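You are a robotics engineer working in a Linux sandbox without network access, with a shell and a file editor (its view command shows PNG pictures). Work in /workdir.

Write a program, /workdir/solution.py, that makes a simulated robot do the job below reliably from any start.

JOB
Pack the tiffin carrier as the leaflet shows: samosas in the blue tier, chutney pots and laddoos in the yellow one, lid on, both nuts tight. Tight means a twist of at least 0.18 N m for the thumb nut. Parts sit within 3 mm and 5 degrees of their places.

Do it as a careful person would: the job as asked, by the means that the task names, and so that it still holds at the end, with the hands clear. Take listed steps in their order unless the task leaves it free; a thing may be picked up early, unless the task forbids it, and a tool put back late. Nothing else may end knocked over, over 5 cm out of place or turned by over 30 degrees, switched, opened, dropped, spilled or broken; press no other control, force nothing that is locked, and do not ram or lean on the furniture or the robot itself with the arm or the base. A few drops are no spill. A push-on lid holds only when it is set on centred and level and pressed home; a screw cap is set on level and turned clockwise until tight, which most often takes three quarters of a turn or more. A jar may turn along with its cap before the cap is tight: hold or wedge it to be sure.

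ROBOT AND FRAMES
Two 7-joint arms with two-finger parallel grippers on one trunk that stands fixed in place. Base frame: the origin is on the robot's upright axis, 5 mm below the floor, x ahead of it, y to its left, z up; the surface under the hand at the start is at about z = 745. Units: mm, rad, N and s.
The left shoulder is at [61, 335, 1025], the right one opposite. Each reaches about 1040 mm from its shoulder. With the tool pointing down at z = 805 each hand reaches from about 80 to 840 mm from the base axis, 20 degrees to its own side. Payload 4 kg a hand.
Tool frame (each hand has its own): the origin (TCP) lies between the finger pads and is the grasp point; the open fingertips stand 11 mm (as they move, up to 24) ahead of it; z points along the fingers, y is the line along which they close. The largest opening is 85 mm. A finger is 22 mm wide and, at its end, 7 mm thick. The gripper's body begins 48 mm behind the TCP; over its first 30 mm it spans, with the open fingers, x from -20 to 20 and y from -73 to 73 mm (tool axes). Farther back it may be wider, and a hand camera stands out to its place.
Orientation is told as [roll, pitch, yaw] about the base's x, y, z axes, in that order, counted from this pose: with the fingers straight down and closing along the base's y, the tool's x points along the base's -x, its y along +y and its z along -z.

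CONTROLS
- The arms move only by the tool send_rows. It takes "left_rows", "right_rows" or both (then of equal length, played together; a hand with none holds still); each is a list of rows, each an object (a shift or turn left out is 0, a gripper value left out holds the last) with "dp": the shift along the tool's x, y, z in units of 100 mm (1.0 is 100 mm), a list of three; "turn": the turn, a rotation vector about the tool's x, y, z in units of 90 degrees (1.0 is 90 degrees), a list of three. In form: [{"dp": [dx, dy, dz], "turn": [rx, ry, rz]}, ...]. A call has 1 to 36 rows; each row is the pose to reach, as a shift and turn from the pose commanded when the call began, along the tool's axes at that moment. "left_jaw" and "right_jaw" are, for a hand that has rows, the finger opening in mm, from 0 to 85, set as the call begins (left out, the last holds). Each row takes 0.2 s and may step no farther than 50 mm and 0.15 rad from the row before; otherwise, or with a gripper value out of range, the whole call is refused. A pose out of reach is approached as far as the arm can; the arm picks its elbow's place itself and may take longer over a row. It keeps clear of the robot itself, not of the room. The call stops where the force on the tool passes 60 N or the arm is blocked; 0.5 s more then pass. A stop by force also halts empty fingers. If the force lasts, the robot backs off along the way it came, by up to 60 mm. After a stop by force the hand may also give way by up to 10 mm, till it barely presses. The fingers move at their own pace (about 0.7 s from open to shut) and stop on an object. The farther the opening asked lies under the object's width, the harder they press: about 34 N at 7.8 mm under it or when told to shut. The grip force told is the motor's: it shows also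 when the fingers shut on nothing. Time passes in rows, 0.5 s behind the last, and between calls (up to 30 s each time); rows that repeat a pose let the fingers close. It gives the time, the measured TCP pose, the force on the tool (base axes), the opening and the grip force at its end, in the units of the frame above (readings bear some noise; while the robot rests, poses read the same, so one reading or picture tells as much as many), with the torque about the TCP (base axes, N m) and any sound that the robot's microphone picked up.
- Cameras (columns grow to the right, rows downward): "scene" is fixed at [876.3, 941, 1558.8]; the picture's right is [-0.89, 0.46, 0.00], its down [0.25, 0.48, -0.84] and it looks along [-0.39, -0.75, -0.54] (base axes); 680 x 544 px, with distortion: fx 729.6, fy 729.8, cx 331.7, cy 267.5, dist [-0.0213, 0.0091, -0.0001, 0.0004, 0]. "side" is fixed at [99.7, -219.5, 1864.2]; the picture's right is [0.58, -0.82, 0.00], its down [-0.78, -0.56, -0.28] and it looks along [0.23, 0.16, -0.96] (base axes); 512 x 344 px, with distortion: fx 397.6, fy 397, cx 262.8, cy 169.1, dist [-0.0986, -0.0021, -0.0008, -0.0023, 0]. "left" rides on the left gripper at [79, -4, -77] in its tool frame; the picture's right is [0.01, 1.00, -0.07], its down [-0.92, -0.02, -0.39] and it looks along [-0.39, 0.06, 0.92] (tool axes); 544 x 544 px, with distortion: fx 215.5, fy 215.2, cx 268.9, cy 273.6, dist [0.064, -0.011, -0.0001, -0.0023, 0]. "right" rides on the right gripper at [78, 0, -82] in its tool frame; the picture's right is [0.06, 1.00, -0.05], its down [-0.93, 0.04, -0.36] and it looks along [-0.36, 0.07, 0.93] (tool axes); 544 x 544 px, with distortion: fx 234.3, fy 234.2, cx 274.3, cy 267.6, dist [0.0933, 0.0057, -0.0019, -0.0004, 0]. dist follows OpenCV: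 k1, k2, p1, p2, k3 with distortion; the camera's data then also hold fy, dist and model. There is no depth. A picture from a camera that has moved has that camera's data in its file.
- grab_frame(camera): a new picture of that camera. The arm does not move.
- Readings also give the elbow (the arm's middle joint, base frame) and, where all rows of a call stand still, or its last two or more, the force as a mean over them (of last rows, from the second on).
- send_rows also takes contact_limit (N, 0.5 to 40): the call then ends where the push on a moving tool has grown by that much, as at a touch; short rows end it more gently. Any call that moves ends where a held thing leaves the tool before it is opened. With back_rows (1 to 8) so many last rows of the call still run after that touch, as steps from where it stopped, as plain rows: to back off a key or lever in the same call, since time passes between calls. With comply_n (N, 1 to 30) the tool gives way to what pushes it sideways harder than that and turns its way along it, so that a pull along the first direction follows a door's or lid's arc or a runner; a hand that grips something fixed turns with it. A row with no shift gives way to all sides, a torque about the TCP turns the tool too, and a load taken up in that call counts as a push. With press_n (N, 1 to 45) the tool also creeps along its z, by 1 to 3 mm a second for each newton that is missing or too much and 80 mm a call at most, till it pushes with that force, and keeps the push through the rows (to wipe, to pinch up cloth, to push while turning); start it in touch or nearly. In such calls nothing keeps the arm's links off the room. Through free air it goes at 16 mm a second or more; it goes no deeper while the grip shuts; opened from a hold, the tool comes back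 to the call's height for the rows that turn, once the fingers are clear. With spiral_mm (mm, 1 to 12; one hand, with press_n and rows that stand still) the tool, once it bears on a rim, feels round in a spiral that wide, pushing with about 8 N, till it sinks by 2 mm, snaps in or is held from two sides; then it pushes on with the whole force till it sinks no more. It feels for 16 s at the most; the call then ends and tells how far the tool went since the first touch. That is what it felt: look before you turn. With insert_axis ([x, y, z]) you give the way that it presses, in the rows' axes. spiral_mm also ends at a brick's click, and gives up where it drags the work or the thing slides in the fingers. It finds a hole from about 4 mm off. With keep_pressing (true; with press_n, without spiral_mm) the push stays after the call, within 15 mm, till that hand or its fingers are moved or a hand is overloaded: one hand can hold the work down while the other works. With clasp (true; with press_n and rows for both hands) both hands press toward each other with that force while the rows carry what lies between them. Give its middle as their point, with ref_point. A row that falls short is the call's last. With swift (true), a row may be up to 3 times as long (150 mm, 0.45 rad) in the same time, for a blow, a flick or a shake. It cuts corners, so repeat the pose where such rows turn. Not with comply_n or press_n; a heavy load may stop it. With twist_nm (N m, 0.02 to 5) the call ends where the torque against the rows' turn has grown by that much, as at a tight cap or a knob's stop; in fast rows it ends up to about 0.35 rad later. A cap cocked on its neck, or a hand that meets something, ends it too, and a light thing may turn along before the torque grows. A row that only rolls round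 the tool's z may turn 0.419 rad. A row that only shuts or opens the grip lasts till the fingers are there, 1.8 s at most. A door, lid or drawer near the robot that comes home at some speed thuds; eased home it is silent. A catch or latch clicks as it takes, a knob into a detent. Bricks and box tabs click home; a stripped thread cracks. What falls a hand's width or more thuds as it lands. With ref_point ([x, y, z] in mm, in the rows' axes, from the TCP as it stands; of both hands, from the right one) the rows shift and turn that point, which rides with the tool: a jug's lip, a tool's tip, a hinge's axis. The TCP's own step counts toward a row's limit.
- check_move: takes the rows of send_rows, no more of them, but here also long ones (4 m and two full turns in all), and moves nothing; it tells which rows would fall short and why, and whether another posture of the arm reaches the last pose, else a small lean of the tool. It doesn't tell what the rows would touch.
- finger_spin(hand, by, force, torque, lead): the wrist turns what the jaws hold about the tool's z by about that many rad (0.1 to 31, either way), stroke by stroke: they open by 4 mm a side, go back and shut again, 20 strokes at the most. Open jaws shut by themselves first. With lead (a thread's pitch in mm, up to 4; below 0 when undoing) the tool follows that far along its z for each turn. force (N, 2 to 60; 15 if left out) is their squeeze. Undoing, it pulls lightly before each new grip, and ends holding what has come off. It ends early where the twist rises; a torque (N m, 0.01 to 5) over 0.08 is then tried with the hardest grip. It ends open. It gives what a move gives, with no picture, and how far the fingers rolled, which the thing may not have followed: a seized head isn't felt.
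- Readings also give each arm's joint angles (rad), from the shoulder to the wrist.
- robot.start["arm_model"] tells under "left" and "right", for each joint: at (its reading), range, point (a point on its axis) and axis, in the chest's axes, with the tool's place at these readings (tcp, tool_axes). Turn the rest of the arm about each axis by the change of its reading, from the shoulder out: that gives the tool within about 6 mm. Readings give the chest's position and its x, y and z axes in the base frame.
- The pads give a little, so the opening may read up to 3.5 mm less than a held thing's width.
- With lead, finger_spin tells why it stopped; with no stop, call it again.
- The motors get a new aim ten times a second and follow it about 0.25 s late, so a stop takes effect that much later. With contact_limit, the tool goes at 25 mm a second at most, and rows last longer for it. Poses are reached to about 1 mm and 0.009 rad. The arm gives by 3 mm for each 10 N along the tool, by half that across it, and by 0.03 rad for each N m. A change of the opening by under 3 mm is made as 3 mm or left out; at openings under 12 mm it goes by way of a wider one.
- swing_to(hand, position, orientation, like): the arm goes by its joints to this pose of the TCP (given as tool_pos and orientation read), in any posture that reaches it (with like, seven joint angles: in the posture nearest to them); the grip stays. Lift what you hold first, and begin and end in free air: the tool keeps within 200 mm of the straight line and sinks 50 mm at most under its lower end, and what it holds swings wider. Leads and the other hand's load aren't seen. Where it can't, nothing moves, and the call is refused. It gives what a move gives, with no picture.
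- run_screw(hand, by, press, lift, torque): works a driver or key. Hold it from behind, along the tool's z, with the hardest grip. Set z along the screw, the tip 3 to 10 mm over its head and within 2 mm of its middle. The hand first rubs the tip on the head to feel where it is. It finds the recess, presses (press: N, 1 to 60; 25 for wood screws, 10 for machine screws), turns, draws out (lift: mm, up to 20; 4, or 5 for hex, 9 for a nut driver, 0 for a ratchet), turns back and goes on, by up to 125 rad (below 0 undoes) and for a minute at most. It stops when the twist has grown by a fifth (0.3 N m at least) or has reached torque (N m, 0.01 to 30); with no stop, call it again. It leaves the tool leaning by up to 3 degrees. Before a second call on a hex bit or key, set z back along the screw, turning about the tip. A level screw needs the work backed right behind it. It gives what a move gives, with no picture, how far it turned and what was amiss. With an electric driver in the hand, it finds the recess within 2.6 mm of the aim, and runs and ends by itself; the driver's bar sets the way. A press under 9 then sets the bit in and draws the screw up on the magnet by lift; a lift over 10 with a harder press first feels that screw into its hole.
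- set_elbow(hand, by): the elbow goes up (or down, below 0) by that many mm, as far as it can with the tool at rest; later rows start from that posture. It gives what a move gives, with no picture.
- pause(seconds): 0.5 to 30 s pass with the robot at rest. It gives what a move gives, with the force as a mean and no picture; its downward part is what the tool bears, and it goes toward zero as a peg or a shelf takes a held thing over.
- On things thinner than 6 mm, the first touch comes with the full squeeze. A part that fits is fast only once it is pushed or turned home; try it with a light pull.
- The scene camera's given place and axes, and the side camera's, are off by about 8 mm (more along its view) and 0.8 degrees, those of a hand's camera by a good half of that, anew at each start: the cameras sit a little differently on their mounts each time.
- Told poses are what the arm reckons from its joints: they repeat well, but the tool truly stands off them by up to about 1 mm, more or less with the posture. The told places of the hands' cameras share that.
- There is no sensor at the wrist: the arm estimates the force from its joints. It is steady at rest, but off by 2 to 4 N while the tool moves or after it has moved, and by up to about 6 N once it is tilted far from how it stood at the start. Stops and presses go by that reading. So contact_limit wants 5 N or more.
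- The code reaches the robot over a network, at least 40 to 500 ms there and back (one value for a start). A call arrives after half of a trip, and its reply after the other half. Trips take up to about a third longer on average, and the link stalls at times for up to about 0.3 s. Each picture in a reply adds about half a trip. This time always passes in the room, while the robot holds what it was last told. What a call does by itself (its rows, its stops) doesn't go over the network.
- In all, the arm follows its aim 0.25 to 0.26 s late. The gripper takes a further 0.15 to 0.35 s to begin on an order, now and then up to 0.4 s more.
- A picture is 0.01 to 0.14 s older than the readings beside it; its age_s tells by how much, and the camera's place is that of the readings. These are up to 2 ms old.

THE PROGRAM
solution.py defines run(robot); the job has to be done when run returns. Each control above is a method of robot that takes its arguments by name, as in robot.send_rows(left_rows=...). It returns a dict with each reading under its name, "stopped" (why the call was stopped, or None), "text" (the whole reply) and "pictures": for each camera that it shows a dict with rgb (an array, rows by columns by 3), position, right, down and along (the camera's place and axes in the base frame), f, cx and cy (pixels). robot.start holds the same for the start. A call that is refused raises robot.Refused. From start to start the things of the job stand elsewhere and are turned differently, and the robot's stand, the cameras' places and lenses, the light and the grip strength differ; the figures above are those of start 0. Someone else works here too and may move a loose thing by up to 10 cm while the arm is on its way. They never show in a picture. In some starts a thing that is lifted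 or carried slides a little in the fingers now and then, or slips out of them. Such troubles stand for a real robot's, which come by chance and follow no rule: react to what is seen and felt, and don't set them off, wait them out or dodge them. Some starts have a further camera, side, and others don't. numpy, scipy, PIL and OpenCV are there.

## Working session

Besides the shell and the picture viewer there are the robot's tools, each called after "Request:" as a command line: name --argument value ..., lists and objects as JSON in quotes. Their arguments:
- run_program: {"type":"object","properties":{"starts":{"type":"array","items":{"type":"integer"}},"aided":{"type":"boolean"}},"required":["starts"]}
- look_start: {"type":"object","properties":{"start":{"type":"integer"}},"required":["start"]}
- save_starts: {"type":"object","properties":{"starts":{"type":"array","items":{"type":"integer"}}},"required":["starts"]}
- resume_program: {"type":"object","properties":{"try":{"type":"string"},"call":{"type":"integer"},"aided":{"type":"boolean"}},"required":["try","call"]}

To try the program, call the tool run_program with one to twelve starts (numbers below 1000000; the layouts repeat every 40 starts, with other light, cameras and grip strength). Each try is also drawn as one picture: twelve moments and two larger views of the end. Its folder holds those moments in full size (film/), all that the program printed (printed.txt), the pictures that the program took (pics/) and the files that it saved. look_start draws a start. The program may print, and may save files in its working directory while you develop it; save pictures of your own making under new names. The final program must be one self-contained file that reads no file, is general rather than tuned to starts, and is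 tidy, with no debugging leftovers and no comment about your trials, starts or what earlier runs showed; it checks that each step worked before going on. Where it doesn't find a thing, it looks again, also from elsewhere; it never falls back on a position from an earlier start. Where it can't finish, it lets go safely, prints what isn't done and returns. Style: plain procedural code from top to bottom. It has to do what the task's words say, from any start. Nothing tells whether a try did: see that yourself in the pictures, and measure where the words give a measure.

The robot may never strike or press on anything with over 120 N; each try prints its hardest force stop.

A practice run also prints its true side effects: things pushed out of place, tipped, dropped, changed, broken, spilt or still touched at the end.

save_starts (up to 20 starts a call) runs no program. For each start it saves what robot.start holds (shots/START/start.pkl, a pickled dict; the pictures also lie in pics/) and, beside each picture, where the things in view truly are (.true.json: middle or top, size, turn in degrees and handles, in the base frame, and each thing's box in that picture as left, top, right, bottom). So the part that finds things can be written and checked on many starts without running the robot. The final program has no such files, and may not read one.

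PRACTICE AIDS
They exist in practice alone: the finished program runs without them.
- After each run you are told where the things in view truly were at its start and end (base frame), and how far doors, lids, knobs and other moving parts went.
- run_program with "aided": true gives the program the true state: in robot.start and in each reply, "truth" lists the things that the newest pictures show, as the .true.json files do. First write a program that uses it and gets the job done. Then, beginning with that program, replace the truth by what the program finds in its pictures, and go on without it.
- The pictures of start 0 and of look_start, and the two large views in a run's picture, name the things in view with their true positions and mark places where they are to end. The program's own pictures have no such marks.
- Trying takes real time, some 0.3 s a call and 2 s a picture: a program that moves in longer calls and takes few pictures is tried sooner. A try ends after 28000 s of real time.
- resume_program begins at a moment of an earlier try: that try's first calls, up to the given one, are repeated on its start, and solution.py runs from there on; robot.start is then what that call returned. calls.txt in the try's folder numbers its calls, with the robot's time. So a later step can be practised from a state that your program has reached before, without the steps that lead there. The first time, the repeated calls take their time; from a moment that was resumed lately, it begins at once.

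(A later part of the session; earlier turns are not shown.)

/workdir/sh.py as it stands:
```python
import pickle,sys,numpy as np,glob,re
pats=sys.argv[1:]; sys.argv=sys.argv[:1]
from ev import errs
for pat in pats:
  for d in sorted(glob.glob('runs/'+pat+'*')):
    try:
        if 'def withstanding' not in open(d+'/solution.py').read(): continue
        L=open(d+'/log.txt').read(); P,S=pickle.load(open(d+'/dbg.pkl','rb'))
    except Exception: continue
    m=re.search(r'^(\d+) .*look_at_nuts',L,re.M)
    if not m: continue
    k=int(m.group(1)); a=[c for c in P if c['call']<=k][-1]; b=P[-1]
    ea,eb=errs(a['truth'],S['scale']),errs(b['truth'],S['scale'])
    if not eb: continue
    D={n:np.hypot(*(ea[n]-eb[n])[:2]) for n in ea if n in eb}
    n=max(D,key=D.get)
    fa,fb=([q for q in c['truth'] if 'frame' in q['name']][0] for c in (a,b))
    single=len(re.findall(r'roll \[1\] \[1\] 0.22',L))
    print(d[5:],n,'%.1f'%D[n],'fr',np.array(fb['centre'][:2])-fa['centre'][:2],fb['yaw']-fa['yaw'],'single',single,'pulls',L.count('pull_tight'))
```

Request:
run_program --starts '[69,60,62,65,100,103,109,144,146,149]' --aided true

```text
start 69: the program ran to its end; ended at 1486 s after 1056 calls; force stops 0; side effects: none; picture: runs/063_start69/film.png
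truly, at the start (base frame, mm): tiffin frame middle [558.0, -168.0, 805.0], turned -89.0 degrees; blue tier middle [394.0, -427.0, 771.0], turned -126.0 degrees; yellow tier middle [596.0, 70.0, 771.0], turned -141.0 degrees; samosa middle [379.0, -62.0, 761.0], turned -97.0 degrees; samosa middle [376.0, -147.0, 761.0], turned 155.0 degrees; samosa middle [410.0, 43.0, 761.0], turned 17.0 degrees; samosa middle [412.0, -244.0, 761.0], turned -177.0 degrees; chutney pot middle [386.0, 156.0, 766.0], turned -169.0 degrees; laddoo middle [480.0, 58.0, 766.0], turned 98.0 degrees; chutney pot middle [391.0, 232.0, 764.0], turned -124.0 degrees; laddoo middle [495.0, 255.0, 758.0], turned 86.0 degrees; tiffin lid middle [643.0, -500.0, 770.0], turned -140.0 degrees; thumb nut middle [462.0, -22.0, 758.0], turned 175.0 degrees; thumb nut middle [343.0, -305.0, 758.0], turned 99.0 degrees; grey pastry board middle [493.0, -171.0, 746.0], turned -94.0 degrees
truly, at the end (base frame, mm): tiffin frame middle [510.0, -122.0, 805.0], turned -89.0 degrees; blue tier middle [510.0, -121.0, 778.0], turned -89.0 degrees; yellow tier middle [510.0, -122.0, 819.0], turned -89.0 degrees; samosa middle [542.0, -94.0, 772.0], turned -165.0 degrees; samosa middle [534.0, -152.0, 772.0], turned 107.0 degrees; samosa middle [486.0, -154.0, 772.0], turned -104.0 degrees; samosa middle [475.0, -85.0, 772.0], turned 45.0 degrees; chutney pot middle [543.0, -153.0, 819.0], turned 105.0 degrees; laddoo middle [481.0, -155.0, 818.0], turned 68.0 degrees; chutney pot middle [478.0, -91.0, 818.0], turned 170.0 degrees; laddoo middle [541.0, -91.0, 818.0], turned 73.0 degrees; tiffin lid middle [510.0, -122.0, 859.0], turned -89.0 degrees; thumb nut middle [511.0, -210.0, 852.0], turned -94.0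 degrees; thumb nut middle [508.0, -34.0, 852.0], turned -95.0 degrees; grey pastry board middle [493.0, -171.0, 746.0], turned -94.0 degrees
The tiffin carrier is packed and both nuts are tight.
cpu 37 (-513.2, 831) (397.0, 13) {'elbow!': 5, 'set_down': 4, 'settle': 15}

start 60: the program ran to its end; ended at 1263 s after 881 calls; force stops 0; side effects: none; picture: runs/063_start60/film.png
truly, at the start (base frame, mm): tiffin frame middle [542.0, -63.0, 795.0], turned -76.0 degrees; blue tier middle [375.0, -332.0, 761.0], turned -134.0 degrees; yellow tier middle [574.0, 158.0, 761.0], turned -133.0 degrees; samosa middle [421.0, 85.0, 751.0], turned -64.0 degrees; samosa middle [333.0, 3.0, 751.0], turned -120.0 degrees; samosa middle [535.0, -211.0, 751.0], turned 99.0 degrees; samosa middle [372.0, -185.0, 751.0], turned 111.0 degrees; chutney pot middle [356.0, 306.0, 753.0], turned 79.0 degrees; laddoo middle [314.0, 89.0, 756.0], turned 27.0 degrees; chutney pot middle [423.0, 183.0, 757.0], turned -101.0 degrees; laddoo middle [443.0, 239.0, 756.0], turned -109.0 degrees; tiffin lid middle [593.0, -386.0, 760.0], turned 90.0 degrees; thumb nut middle [628.0, 76.0, 748.0], turned -105.0 degrees; thumb nut middle [623.0, -194.0, 748.0], turned -151.0 degrees; grey pastry board middle [478.0, -80.0, 737.0], turned -90.0 degrees
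truly, at the end (base frame, mm): tiffin frame middle [541.0, -62.0, 795.0], turned -78.0 degrees; blue tier middle [540.0, -61.0, 769.0], turned -78.0 degrees; yellow tier middle [541.0, -61.0, 809.0], turned 102.0 degrees; samosa middle [581.0, -87.0, 763.0], turned -122.0 degrees; samosa middle [524.0, -98.0, 763.0], turned -93.0 degrees; samosa middle [557.0, -23.0, 763.0], turned 89.0 degrees; samosa middle [500.0, -33.0, 763.0], turned 56.0 degrees; chutney pot middle [578.0, -85.0, 809.0], turned 32.0 degrees; laddoo middle [517.0, -98.0, 809.0], turned 22.0 degrees; chutney pot middle [504.0, -37.0, 809.0], turned 177.0 degrees; laddoo middle [565.0, -24.0, 809.0], turned -159.0 degrees; tiffin lid middle [541.0, -61.0, 849.0], turned 102.0 degrees; thumb nut middle [522.0, 24.0, 843.0], turned 96.0 degrees; thumb nut middle [559.0, -148.0, 843.0], turned -178.0 degrees; grey pastry board middle [478.0, -80.0, 737.0], turned -90.0 degrees
The tiffin carrier is packed and both nuts are tight.
cpu 38 (-478.1, 869) (443.1, 11) {'elbow!': 6, 'settle': 16, 'search': 1, 'pick_up!': 1, 'set_down': 1}

start 62: the program ran to its end; ended at 1338 s after 852 calls; force stops 0; side effects: none; picture: runs/063_start62/film.png
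truly, at the start (base frame, mm): tiffin frame middle [500.0, -67.0, 801.0], turned -89.0 degrees; blue tier middle [585.0, 223.0, 768.0], turned 167.0 degrees; yellow tier middle [526.0, -368.0, 768.0], turned -105.0 degrees; samosa middle [360.0, 63.0, 758.0], turned 62.0 degrees; samosa middle [362.0, -12.0, 758.0], turned -132.0 degrees; samosa middle [329.0, -119.0, 758.0], turned 148.0 degrees; samosa middle [333.0, -168.0, 758.0], turned -19.0 degrees; chutney pot middle [457.0, 286.0, 763.0], turned 132.0 degrees; laddoo middle [572.0, 62.0, 763.0], turned -18.0 degrees; chutney pot middle [428.0, 166.0, 763.0], turned 161.0 degrees; laddoo middle [349.0, 130.0, 763.0], turned 16.0 degrees; tiffin lid middle [357.0, -326.0, 767.0], turned 18.0 degrees; thumb nut middle [469.0, 110.0, 755.0], turned -169.0 degrees; thumb nut middle [621.0, -137.0, 755.0], turned -46.0 degrees; grey pastry board middle [459.0, -84.0, 744.0], turned -93.0 degrees; tiffin carrier leaflet middle [823.0, -146.0, 874.0], turned -92.0 degrees
truly, at the end (base frame, mm): tiffin frame middle [500.0, -65.0, 801.0], turned -89.0 degrees; blue tier middle [500.0, -64.0, 775.0], turned 91.0 degrees; yellow tier middle [501.0, -65.0, 815.0], turned -89.0 degrees; samosa middle [467.0, -30.0, 769.0], turned 46.0 degrees; samosa middle [531.0, -40.0, 769.0], turned -163.0 degrees; samosa middle [468.0, -98.0, 769.0], turned 135.0 degrees; samosa middle [532.0, -88.0, 769.0], turned -15.0 degrees; chutney pot middle [532.0, -96.0, 815.0], turned 102.0 degrees; laddoo middle [471.0, -96.0, 814.0], turned -22.0 degrees; chutney pot middle [469.0, -34.0, 815.0], turned 169.0 degrees; laddoo middle [531.0, -34.0, 814.0], turned -8.0 degrees; tiffin lid middle [501.0, -64.0, 855.0], turned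 91.0 degrees; thumb nut middle [501.0, -151.0, 848.0], turned 68.0 degrees; thumb nut middle [499.0, 22.0, 848.0], turned -174.0 degrees; grey pastry board middle [460.0, -84.0, 744.0], turned -93.0 degrees
The tiffin carrier is packed and both nuts are tight.
cpu 34 (-502.0, 840) (442.9, 11) {'elbow!': 5, 'settle': 15}

start 65: the program ran to its end; ended at 1249 s after 778 calls; force stops 0; side effects: none; picture: runs/063_start65/film.png
truly, at the start (base frame, mm): tiffin frame middle [483.0, -191.0, 813.0], turned -100.0 degrees; blue tier middle [320.0, -543.0, 779.0], turned 158.0 degrees; yellow tier middle [576.0, 19.0, 779.0], turned -171.0 degrees; samosa middle [431.0, -21.0, 769.0], turned 147.0 degrees; samosa middle [335.0, -95.0, 769.0], turned 171.0 degrees; samosa middle [596.0, -280.0, 769.0], turned -22.0 degrees; samosa middle [357.0, -240.0, 769.0], turned -5.0 degrees; chutney pot middle [453.0, 88.0, 774.0], turned 64.0 degrees; laddoo middle [386.0, 177.0, 774.0], turned 87.0 degrees; chutney pot middle [348.0, -15.0, 774.0], turned 79.0 degrees; laddoo middle [329.0, 184.0, 774.0], turned 16.0 degrees; tiffin lid middle [540.0, -432.0, 778.0], turned 8.0 degrees; thumb nut middle [309.0, 43.0, 765.0], turned 34.0 degrees; thumb nut middle [328.0, -332.0, 765.0], turned -117.0 degrees; grey pastry board middle [447.0, -197.0, 754.0], turned -95.0 degrees
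truly, at the end (base frame, mm): tiffin frame middle [462.0, -164.0, 813.0], turned -103.0 degrees; blue tier middle [462.0, -163.0, 787.0], turned -102.0 degrees; yellow tier middle [462.0, -164.0, 828.0], turned -102.0 degrees; samosa middle [431.0, -191.0, 781.0], turned -118.0 degrees; samosa middle [436.0, -132.0, 781.0], turned 151.0 degrees; samosa middle [503.0, -137.0, 781.0], turned -57.0 degrees; samosa middle [488.0, -207.0, 781.0], turned -148.0 degrees; chutney pot middle [438.0, -126.0, 827.0], turned 40.0 degrees; laddoo middle [500.0, -140.0, 827.0], turned -25.0 degrees; chutney pot middle [487.0, -203.0, 828.0], turned 40.0 degrees; laddoo middle [425.0, -188.0, 827.0], turned -24.0 degrees; tiffin lid middle [462.0, -164.0, 869.0], turned 77.0 degrees; thumb nut middle [481.0, -76.0, 862.0], turned 2.0 degrees; thumb nut middle [442.0, -251.0, 862.0], turned -112.0 degrees; grey pastry board middle [447.0, -197.0, 754.0], turned -95.0 degrees; red tray middle [675.0, 609.0, 760.0], turned -109.0 degrees
The tiffin carrier is packed and both nuts are tight.
cpu 43 (-560.9, 719) (410.0, 778) {'elbow!': 6, 'set_down': 1, 'search': 1, 'settle': 15}

start 100: the program ran to its end; ended at 1194 s after 837 calls; force stops 0; side effects: none; picture: runs/063_start100/film.png
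truly, at the start (base frame, mm): tiffin frame middle [542.0, -63.0, 795.0], turned -76.0 degrees; blue tier middle [375.0, -332.0, 761.0], turned -134.0 degrees; yellow tier middle [574.0, 158.0, 761.0], turned -133.0 degrees; samosa middle [421.0, 85.0, 751.0], turned -64.0 degrees; samosa middle [333.0, 3.0, 751.0], turned -120.0 degrees; samosa middle [535.0, -211.0, 751.0], turned 99.0 degrees; samosa middle [372.0, -185.0, 751.0], turned 111.0 degrees; chutney pot middle [356.0, 304.0, 754.0], turned 80.0 degrees; laddoo middle [314.0, 89.0, 756.0], turned 27.0 degrees; chutney pot middle [423.0, 183.0, 757.0], turned -101.0 degrees; laddoo middle [443.0, 239.0, 756.0], turned -109.0 degrees; tiffin lid middle [593.0, -386.0, 760.0], turned 90.0 degrees; thumb nut middle [628.0, 76.0, 748.0], turned -105.0 degrees; thumb nut middle [623.0, -194.0, 748.0], turned -151.0 degrees; grey pastry board middle [478.0, -80.0, 737.0], turned -90.0 degrees; tiffin carrier leaflet middle [849.0, -135.0, 860.0], turned -79.0 degrees
truly, at the end (base frame, mm): tiffin frame middle [542.0, -61.0, 795.0], turned -77.0 degrees; blue tier middle [543.0, -61.0, 769.0], turned -77.0 degrees; yellow tier middle [543.0, -62.0, 809.0], turned -77.0 degrees; samosa middle [585.0, -89.0, 763.0], turned -122.0 degrees; samosa middle [501.0, -34.0, 763.0], turned 58.0 degrees; samosa middle [559.0, -24.0, 763.0], turned 89.0 degrees; samosa middle [518.0, -104.0, 763.0], turned 150.0 degrees; chutney pot middle [580.0, -85.0, 809.0], turned 31.0 degrees; laddoo middle [520.0, -99.0, 809.0], turned 30.0 degrees; chutney pot middle [505.0, -38.0, 809.0], turned 165.0 degrees; laddoo middle [566.0, -25.0, 809.0], turned -123.0 degrees; tiffin lid middle [543.0, -61.0, 849.0], turned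 103.0 degrees; thumb nut middle [522.0, 25.0, 843.0], turned 105.0 degrees; thumb nut middle [562.0, -147.0, 843.0], turned -161.0 degrees; grey pastry board middle [478.0, -80.0, 737.0], turned -90.0 degrees
The tiffin carrier is packed and both nuts are tight.
cpu 34 (-462.0, 31) (443.0, 10) {'settle': 17, 'elbow!': 5, 'set_down': 1}

start 103: the program ran to its end; ended at 1397 s after 1000 calls; force stops 0; side effects: none; picture: runs/063_start103/film.png
truly, at the start (base frame, mm): tiffin frame middle [530.0, -22.0, 805.0], turned -84.0 degrees; blue tier middle [586.0, -304.0, 771.0], turned 98.0 degrees; yellow tier middle [396.0, -300.0, 771.0], turned 160.0 degrees; samosa middle [625.0, 33.0, 762.0], turned 15.0 degrees; samosa middle [368.0, 6.0, 762.0], turned -85.0 degrees; samosa middle [405.0, -58.0, 762.0], turned 45.0 degrees; samosa middle [333.0, -171.0, 762.0], turned -63.0 degrees; chutney pot middle [289.0, 312.0, 767.0], turned 168.0 degrees; laddoo middle [321.0, 86.0, 767.0], turned -44.0 degrees; chutney pot middle [356.0, 180.0, 767.0], turned -71.0 degrees; laddoo middle [420.0, 366.0, 759.0], turned -40.0 degrees; tiffin lid middle [542.0, 236.0, 771.0], turned -162.0 degrees; thumb nut middle [432.0, 105.0, 758.0], turned -66.0 degrees; thumb nut middle [327.0, -51.0, 758.0], turned 168.0 degrees; grey pastry board middle [475.0, -32.0, 747.0], turned -85.0 degrees
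truly, at the end (base frame, mm): tiffin frame middle [528.0, -20.0, 805.0], turned -85.0 degrees; blue tier middle [529.0, -21.0, 779.0], turned 95.0 degrees; yellow tier middle [528.0, -21.0, 819.0], turned -85.0 degrees; samosa middle [507.0, -55.0, 773.0], turned -99.0 degrees; samosa middle [555.0, -52.0, 773.0], turned 110.0 degrees; samosa middle [502.0, 8.0, 773.0], turned -70.0 degrees; samosa middle [550.0, 13.0, 773.0], turned 80.0 degrees; chutney pot middle [561.0, -50.0, 819.0], turned -175.0 degrees; laddoo middle [556.0, 11.0, 819.0], turned -51.0 degrees; chutney pot middle [493.0, 7.0, 819.0], turned -124.0 degrees; laddoo middle [500.0, -56.0, 819.0], turned -122.0 degrees; tiffin lid middle [528.0, -21.0, 859.0], turned 95.0 degrees; thumb nut middle [536.0, -108.0, 852.0], turned -33.0 degrees; thumb nut middle [521.0, 67.0, 852.0], turned -129.0 degrees; grey pastry board middle [475.0, -32.0, 747.0], turned -85.0 degrees
The tiffin carrier is packed and both nuts are tight.
cpu 35 (-482.8, 988) (477.8, 10) {'elbow!': 5, 'pick_up!': 1, 'settle': 15, 'set_down': 1}

start 109: the program ran to its end; ended at 1409 s after 868 calls; force stops 0; side effects: none; picture: runs/063_start109/film.png
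truly, at the start (base frame, mm): tiffin frame middle [558.0, -168.0, 805.0], turned -89.0 degrees; blue tier middle [394.0, -427.0, 771.0], turned -126.0 degrees; yellow tier middle [596.0, 70.0, 771.0], turned -141.0 degrees; samosa middle [379.0, -62.0, 761.0], turned -97.0 degrees; samosa middle [376.0, -147.0, 761.0], turned 155.0 degrees; samosa middle [410.0, 43.0, 761.0], turned 17.0 degrees; samosa middle [412.0, -244.0, 761.0], turned -177.0 degrees; chutney pot middle [386.0, 156.0, 766.0], turned -169.0 degrees; laddoo middle [480.0, 58.0, 766.0], turned 98.0 degrees; chutney pot middle [391.0, 233.0, 764.0], turned -124.0 degrees; laddoo middle [495.0, 255.0, 758.0], turned 86.0 degrees; tiffin lid middle [643.0, -500.0, 770.0], turned -140.0 degrees; thumb nut middle [462.0, -22.0, 758.0], turned 175.0 degrees; thumb nut middle [343.0, -305.0, 758.0], turned 99.0 degrees; grey pastry board middle [493.0, -171.0, 746.0], turned -94.0 degrees
truly, at the end (base frame, mm): tiffin frame middle [510.0, -123.0, 805.0], turned -89.0 degrees; blue tier middle [509.0, -123.0, 778.0], turned -89.0 degrees; yellow tier middle [510.0, -123.0, 819.0], turned -89.0 degrees; samosa middle [542.0, -97.0, 772.0], turned -164.0 degrees; samosa middle [534.0, -154.0, 772.0], turned 107.0 degrees; samosa middle [485.0, -154.0, 772.0], turned -102.0 degrees; samosa middle [475.0, -89.0, 772.0], turned 47.0 degrees; chutney pot middle [542.0, -155.0, 819.0], turned -140.0 degrees; laddoo middle [479.0, -155.0, 818.0], turned 60.0 degrees; chutney pot middle [478.0, -92.0, 819.0], turned -174.0 degrees; tiffin lid middle [510.0, -123.0, 859.0], turned -89.0 degrees; thumb nut middle [511.0, -212.0, 852.0], turned -85.0 degrees; thumb nut middle [508.0, -35.0, 852.0], turned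 -87.0 degrees; grey pastry board middle [493.0, -171.0, 746.0], turned -94.0 degrees
The tiffin carrier is packed and both nuts are tight.
cpu 37 (-513.1, 634) (402.0, 11) {'elbow!': 6, 'set_down': 4, 'settle': 20, 'pick_up!': 1}

start 144: the program ran to its end; ended at 1511 s after 986 calls; force stops 0; side effects: none; picture: runs/063_start144/film.png
truly, at the start (base frame, mm): tiffin frame middle [623.0, -153.0, 804.0], turned -85.0 degrees; blue tier middle [600.0, -431.0, 770.0], turned -102.0 degrees; yellow tier middle [419.0, -348.0, 770.0], turned 108.0 degrees; samosa middle [357.0, 102.0, 760.0], turned -148.0 degrees; samosa middle [345.0, -13.0, 760.0], turned 50.0 degrees; samosa middle [346.0, -84.0, 760.0], turned 31.0 degrees; samosa middle [422.0, -227.0, 760.0], turned -175.0 degrees; chutney pot middle [491.0, 273.0, 765.0], turned 135.0 degrees; laddoo middle [471.0, 2.0, 765.0], turned 45.0 degrees; chutney pot middle [442.0, 203.0, 765.0], turned 61.0 degrees; laddoo middle [519.0, 17.0, 765.0], turned -14.0 degrees; tiffin lid middle [571.0, 143.0, 769.0], turned 135.0 degrees; thumb nut middle [335.0, 263.0, 756.0], turned 29.0 degrees; thumb nut middle [492.0, -90.0, 756.0], turned 132.0 degrees; grey pastry board middle [501.0, -95.0, 745.0], turned -88.0 degrees; tiffin carrier leaflet middle [870.0, -94.0, 869.0], turned -97.0 degrees
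truly, at the end (base frame, mm): tiffin frame middle [517.0, -112.0, 804.0], turned -91.0 degrees; blue tier middle [516.0, -112.0, 777.0], turned -91.0 degrees; yellow tier middle [517.0, -111.0, 819.0], turned 89.0 degrees; samosa middle [491.0, -144.0, 771.0], turned -106.0 degrees; samosa middle [551.0, -78.0, 771.0], turned -48.0 degrees; samosa middle [481.0, -75.0, 771.0], turned 44.0 degrees; samosa middle [550.0, -148.0, 771.0], turned -136.0 degrees; chutney pot middle [549.0, -145.0, 818.0], turned 79.0 degrees; laddoo middle [485.0, -142.0, 818.0], turned -48.0 degrees; chutney pot middle [486.0, -79.0, 818.0], turned 0.0 degrees; laddoo middle [548.0, -80.0, 818.0], turned -90.0 degrees; tiffin lid middle [517.0, -112.0, 859.0], turned 89.0 degrees; thumb nut middle [516.0, -201.0, 852.0], turned -32.0 degrees; thumb nut middle [519.0, -23.0, 852.0], turned 127.0 degrees; grey pastry board middle [501.0, -95.0, 745.0], turned -88.0 degrees
The tiffin carrier is packed and both nuts are tight.
cpu 36 (-502.0, 944) (477.0, 10) {'elbow!': 7, 'set_down': 9, 'settle': 16}

start 146: the program ran to its end; ended at 1423 s after 929 calls; force stops 0; side effects: none; picture: runs/063_start146/film.png
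truly, at the start (base frame, mm): tiffin frame middle [516.0, -148.0, 812.0], turned 57.0 degrees; blue tier middle [364.0, -407.0, 778.0], turned -9.0 degrees; yellow tier middle [596.0, -420.0, 778.0], turned -173.0 degrees; samosa middle [381.0, 68.0, 768.0], turned 164.0 degrees; samosa middle [346.0, -3.0, 768.0], turned 7.0 degrees; samosa middle [361.0, -152.0, 768.0], turned -132.0 degrees; samosa middle [342.0, -208.0, 768.0], turned -120.0 degrees; chutney pot middle [449.0, 169.0, 773.0], turned 96.0 degrees; laddoo middle [470.0, 233.0, 773.0], turned -120.0 degrees; chutney pot middle [368.0, 311.0, 765.0], turned 61.0 degrees; laddoo middle [361.0, 199.0, 773.0], turned 39.0 degrees; tiffin lid middle [565.0, 147.0, 777.0], turned 107.0 degrees; thumb nut middle [450.0, 61.0, 764.0], turned 167.0 degrees; thumb nut middle [669.0, -183.0, 758.0], turned 65.0 degrees; grey pastry board middle [485.0, -102.0, 753.0], turned -93.0 degrees; tiffin carrier leaflet middle [833.0, -66.0, 890.0], turned -91.0 degrees
truly, at the end (base frame, mm): tiffin frame middle [507.0, -131.0, 812.0], turned 62.0 degrees; blue tier middle [506.0, -132.0, 786.0], turned 62.0 degrees; yellow tier middle [507.0, -132.0, 827.0], turned -118.0 degrees; samosa middle [513.0, -172.0, 780.0], turned 79.0 degrees; samosa middle [499.0, -93.0, 780.0], turned -105.0 degrees; samosa middle [469.0, -149.0, 780.0], turned -133.0 degrees; samosa middle [554.0, -117.0, 780.0], turned -74.0 degrees; chutney pot middle [494.0, -88.0, 827.0], turned 41.0 degrees; laddoo middle [463.0, -145.0, 826.0], turned -81.0 degrees; chutney pot middle [520.0, -176.0, 827.0], turned 32.0 degrees; laddoo middle [550.0, -119.0, 826.0], turned 15.0 degrees; tiffin lid middle [507.0, -132.0, 868.0], turned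 62.0 degrees; thumb nut middle [549.0, -52.0, 861.0], turned 41.0 degrees; thumb nut middle [465.0, -211.0, 861.0], turned -79.0 degrees; grey pastry board middle [485.0, -102.0, 753.0], turned -93.0 degrees
The tiffin carrier is packed and both nuts are tight.
cpu 36 (-519.0, 869) (445.9, 10) {'elbow!': 3, 'set_down': 3, 'settle': 16, 'locate!': 2, 'look_round': 1, 'pick_up!': 1}

start 149: the program ran to its end; ended at 1550 s after 978 calls; force stops 0; side effects: none; picture: runs/063_start149/film.png
truly, at the start (base frame, mm): tiffin frame middle [558.0, -168.0, 805.0], turned -89.0 degrees; blue tier middle [394.0, -427.0, 771.0], turned -126.0 degrees; yellow tier middle [596.0, 70.0, 771.0], turned -141.0 degrees; samosa middle [379.0, -62.0, 761.0], turned -97.0 degrees; samosa middle [376.0, -147.0, 761.0], turned 155.0 degrees; samosa middle [410.0, 43.0, 761.0], turned 17.0 degrees; samosa middle [412.0, -244.0, 761.0], turned -177.0 degrees; chutney pot middle [386.0, 156.0, 766.0], turned -169.0 degrees; laddoo middle [480.0, 58.0, 766.0], turned 98.0 degrees; chutney pot middle [391.0, 232.0, 764.0], turned -124.0 degrees; laddoo middle [495.0, 255.0, 758.0], turned 86.0 degrees; tiffin lid middle [643.0, -500.0, 770.0], turned -140.0 degrees; thumb nut middle [462.0, -22.0, 758.0], turned 175.0 degrees; thumb nut middle [343.0, -305.0, 758.0], turned 99.0 degrees; grey pastry board middle [493.0, -171.0, 746.0], turned -94.0 degrees
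truly, at the end (base frame, mm): tiffin frame middle [512.0, -122.0, 805.0], turned -89.0 degrees; blue tier middle [511.0, -121.0, 778.0], turned -89.0 degrees; yellow tier middle [512.0, -122.0, 819.0], turned -89.0 degrees; samosa middle [481.0, -146.0, 772.0], turned 15.0 degrees; samosa middle [536.0, -154.0, 772.0], turned 105.0 degrees; samosa middle [487.0, -91.0, 772.0], turned -75.0 degrees; samosa middle [542.0, -97.0, 772.0], turned -165.0 degrees; chutney pot middle [544.0, -153.0, 819.0], turned -158.0 degrees; laddoo middle [481.0, -153.0, 818.0], turned 87.0 degrees; chutney pot middle [480.0, -90.0, 819.0], turned 163.0 degrees; laddoo middle [542.0, -90.0, 818.0], turned 93.0 degrees; tiffin lid middle [512.0, -121.0, 859.0], turned -89.0 degrees; thumb nut middle [510.0, -33.0, 852.0], turned 3.0 degrees; thumb nut middle [513.0, -210.0, 852.0], turned -82.0 degrees; grey pastry board middle [493.0, -171.0, 746.0], turned -94.0 degrees
The tiffin carrier is packed and both nuts are tight.
cpu 45 (-507.1, 898) (387.0, 11) {'elbow!': 5, 'set_down': 4, 'settle': 15, 'look_round': 3, 'put_into_carrier!': 2, 'locate!': 3, 'pick_up!': 1, 'search': 1}
```

```bash
cd /workdir && python3 ev.py 063; python3 sh.py 063; grep -E "thud|left the tool|SHORT|blocked|stops so" runs/063*/log.txt | cut -c1-220; cat ev.py; cat mk.sh
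```

```text
063_start100 s 0.8/0 s 1.6/0 s 0.6/2 s 1.4/0 c 1.3/0 c 0.9/0 l 0.6/0 l 0.7/0
063_start103 s 0.4/0 s 1.8/0 s 1.5/1 s 0.5/0 c 0.8/0 c 0.5/0 l 0.8/0 l 0.5/0
063_start109 s 1.6/2 s 0.6/1 s 1.0/1 s 0.6/3 c 0.9/0 c 0.1/0 l 0.4/0 l 0.8/0
063_start144 s 0.6/0 s 1.3/0 s 1.0/2 s 0.9/1 c 0.5/0 c 1.5/0 l 0.5/0 l 1.1/0
063_start146 s 1.0/0 s 0.9/3 s 1.1/2 s 0.7/1 c 0.6/0 c 0.6/0 l 0.7/0 l 0.9/0
  call 299 s45 [ 0.4 -2.4 -1.   0. ] -> [-1.4  1.2 -3.   0. ]
063_start149 s 1.9/0 s 1.6/1 s 1.2/0 s 1.4/1 c 0.1/0 c 0.3/0 l 0.4/0 l 0.6/0
063_start60 s 1.5/2 s 1.0/1 s 1.2/1 s 1.7/1 c 0.6/0 c 0.1/0 l 0.3/0 l 0.4/0
063_start62 s 1.4/1 s 1.3/1 s 1.3/0 s 1.0/1 c 0.8/0 c 0.8/0 l 0.3/0 l 0.3/0
063_start65 s 2.0/1 s 1.0/1 s 1.8/1 s 1.1/0 c 0.8/0 c 0.1/0 l 0.5/0 l 0.6/0
063_start69 s 1.1/0 s 1.3/1 s 1.7/1 s 1.0/0 c 0.8/0 c 0.5/0 l 1.4/0 l 1.2/0
063_start100 s45 1.0 fr [0. 0.] 0.0 single 0 pulls 1
063_start103 l135 1.6 fr [-1.  2.] -1.0 single 0 pulls 1
063_start109 s135 2.1 fr [0. 1.] 0.0 single 0 pulls 1
063_start144 s225 1.0 fr [-1. -1.] 0.0 single 0 pulls 1
063_start146 s45 1.1 fr [0. 0.] 0.0 single 1 pulls 1
063_start149 s225 1.4 fr [1. 1.] 0.0 single 0 pulls 1
063_start60 s45 1.0 fr [-1.  0.] -2.0 single 1 pulls 1
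063_start62 s225 1.0 fr [0. 1.] 0.0 single 1 pulls 1
063_start65 c225 1.4 fr [1. 1.] -2.0 single 0 pulls 1
063_start69 s45 1.0 fr [-2.  0.] -1.0 single 0 pulls 1
runs/063_start149/log.txt:310 450 p73     . r {} [588.5, 65.3, 921.1] F [1.3, 2.1, -1.6] T 0.0  w 0.0 47.8 heard: thud stopped in row 6 (right hand): the held thing left the tool; the commanded pose is now the measured o
runs/063_start149/log.txt:310 452 p73     SHORT right [421.8 -37.2 921.3] [588.5  65.3 921.1] [   1.9    0.7 -875.7] [0.784, 0.984, 0.469, 0.719, -0.389, 1.497, -2.121] True 4.59
runs/063_start149/log.txt:782 1084 p148     . r {} [431.1, 6.5, 921.4] F [0.9, 1.5, -0.8] T -0.05  w 21.1 0.0 stopped in row 5 (right hand): the held thing left the tool; the commanded pose is now the measured one
runs/063_start149/log.txt:782 1086 p148     SHORT right [ 551.3 -189.3  921.3] [431.1   6.5 921.4] [  0.7  -1.9 783.2] [0.478, 0.604, -0.421, 1.494, 0.264, 1.098, 1.342] True 1.91
import sys,glob,pickle,numpy as np
np.set_printoptions(precision=1,suppress=True,linewidth=200)
def hd(a): return np.array([np.cos(a),np.sin(a)])
def errs(tr,s):
    g=lambda n:[q for q in tr if q['name']==n]; out={}
    for n,tier,angs,r in (('samosa','blue tier',(45,135,225,315),42.2),('chutney pot','yellow tier',(45,225),43.35),('laddoo','yellow tier',(135,315),43.0)):
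        T=g(tier)
        if not T: continue
        T=T[0]
        for q in g(n):
            c=np.array(q['centre'][:2],float)-T['centre'][:2]; y=q['yaw']+90
            if n=='samosa': c-=5.65*s*hd(np.radians(y))
            if np.hypot(*c)>75 or not -12<q['centre'][2]-T['centre'][2]<8: continue
            a=min(angs,key=lambda a:np.hypot(*(c-r*s*hd(np.radians(a+T['yaw']))))); b=np.radians(a+T['yaw']); e=c-r*s*hd(b)
            out[n[0]+str(a)]=np.array([e@hd(b),e@hd(b+np.pi/2),(y-a-T['yaw']+60)%120-60 if n=='samosa' else 0,q['tilt']])
    return out
for pat in sys.argv[1:]:
  for d in sorted(glob.glob('/workdir/runs/'+pat+('' if 'start' in pat else '*'))):
    P,S=pickle.load(open(d+'/dbg.pkl','rb')); last={}; hist={}; ev=[]
    for c in P:
        for k,e in errs(c['truth'],S['scale']).items():
            if k in last and (np.hypot(*(e-last[k])[:2])>2.3 or abs(e-last[k])[2:].max()>2.5): ev.append('  call %d %s %s -> %s'%(c['call'],k,last[k],e)); hist[k]=[]; last[k]=e
            last.setdefault(k,e); hist.setdefault(k,[]).append(e)
    F={k:np.mean(v[-12:],0) for k,v in hist.items()}
    print(d[14:],' '.join('%s %.1f/%.0f%s'%(k[0],np.hypot(*e[:2]),abs(e[2:]).max(),'!!' if np.hypot(*e[:2])>2.7 or abs(e[2:]).max()>4 else '') for k,e in F.items()))
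    if ev: print('\n'.join(ev[:12]))
#!/bin/sh
cd /workdir
if [ "$1" = final ]; then cat src/[a-y]_*.py > solution.py; else cat src/[a-y]_*.py $1 src/z_debug.py > solution.py; fi
python3 -m py_compile solution.py
```

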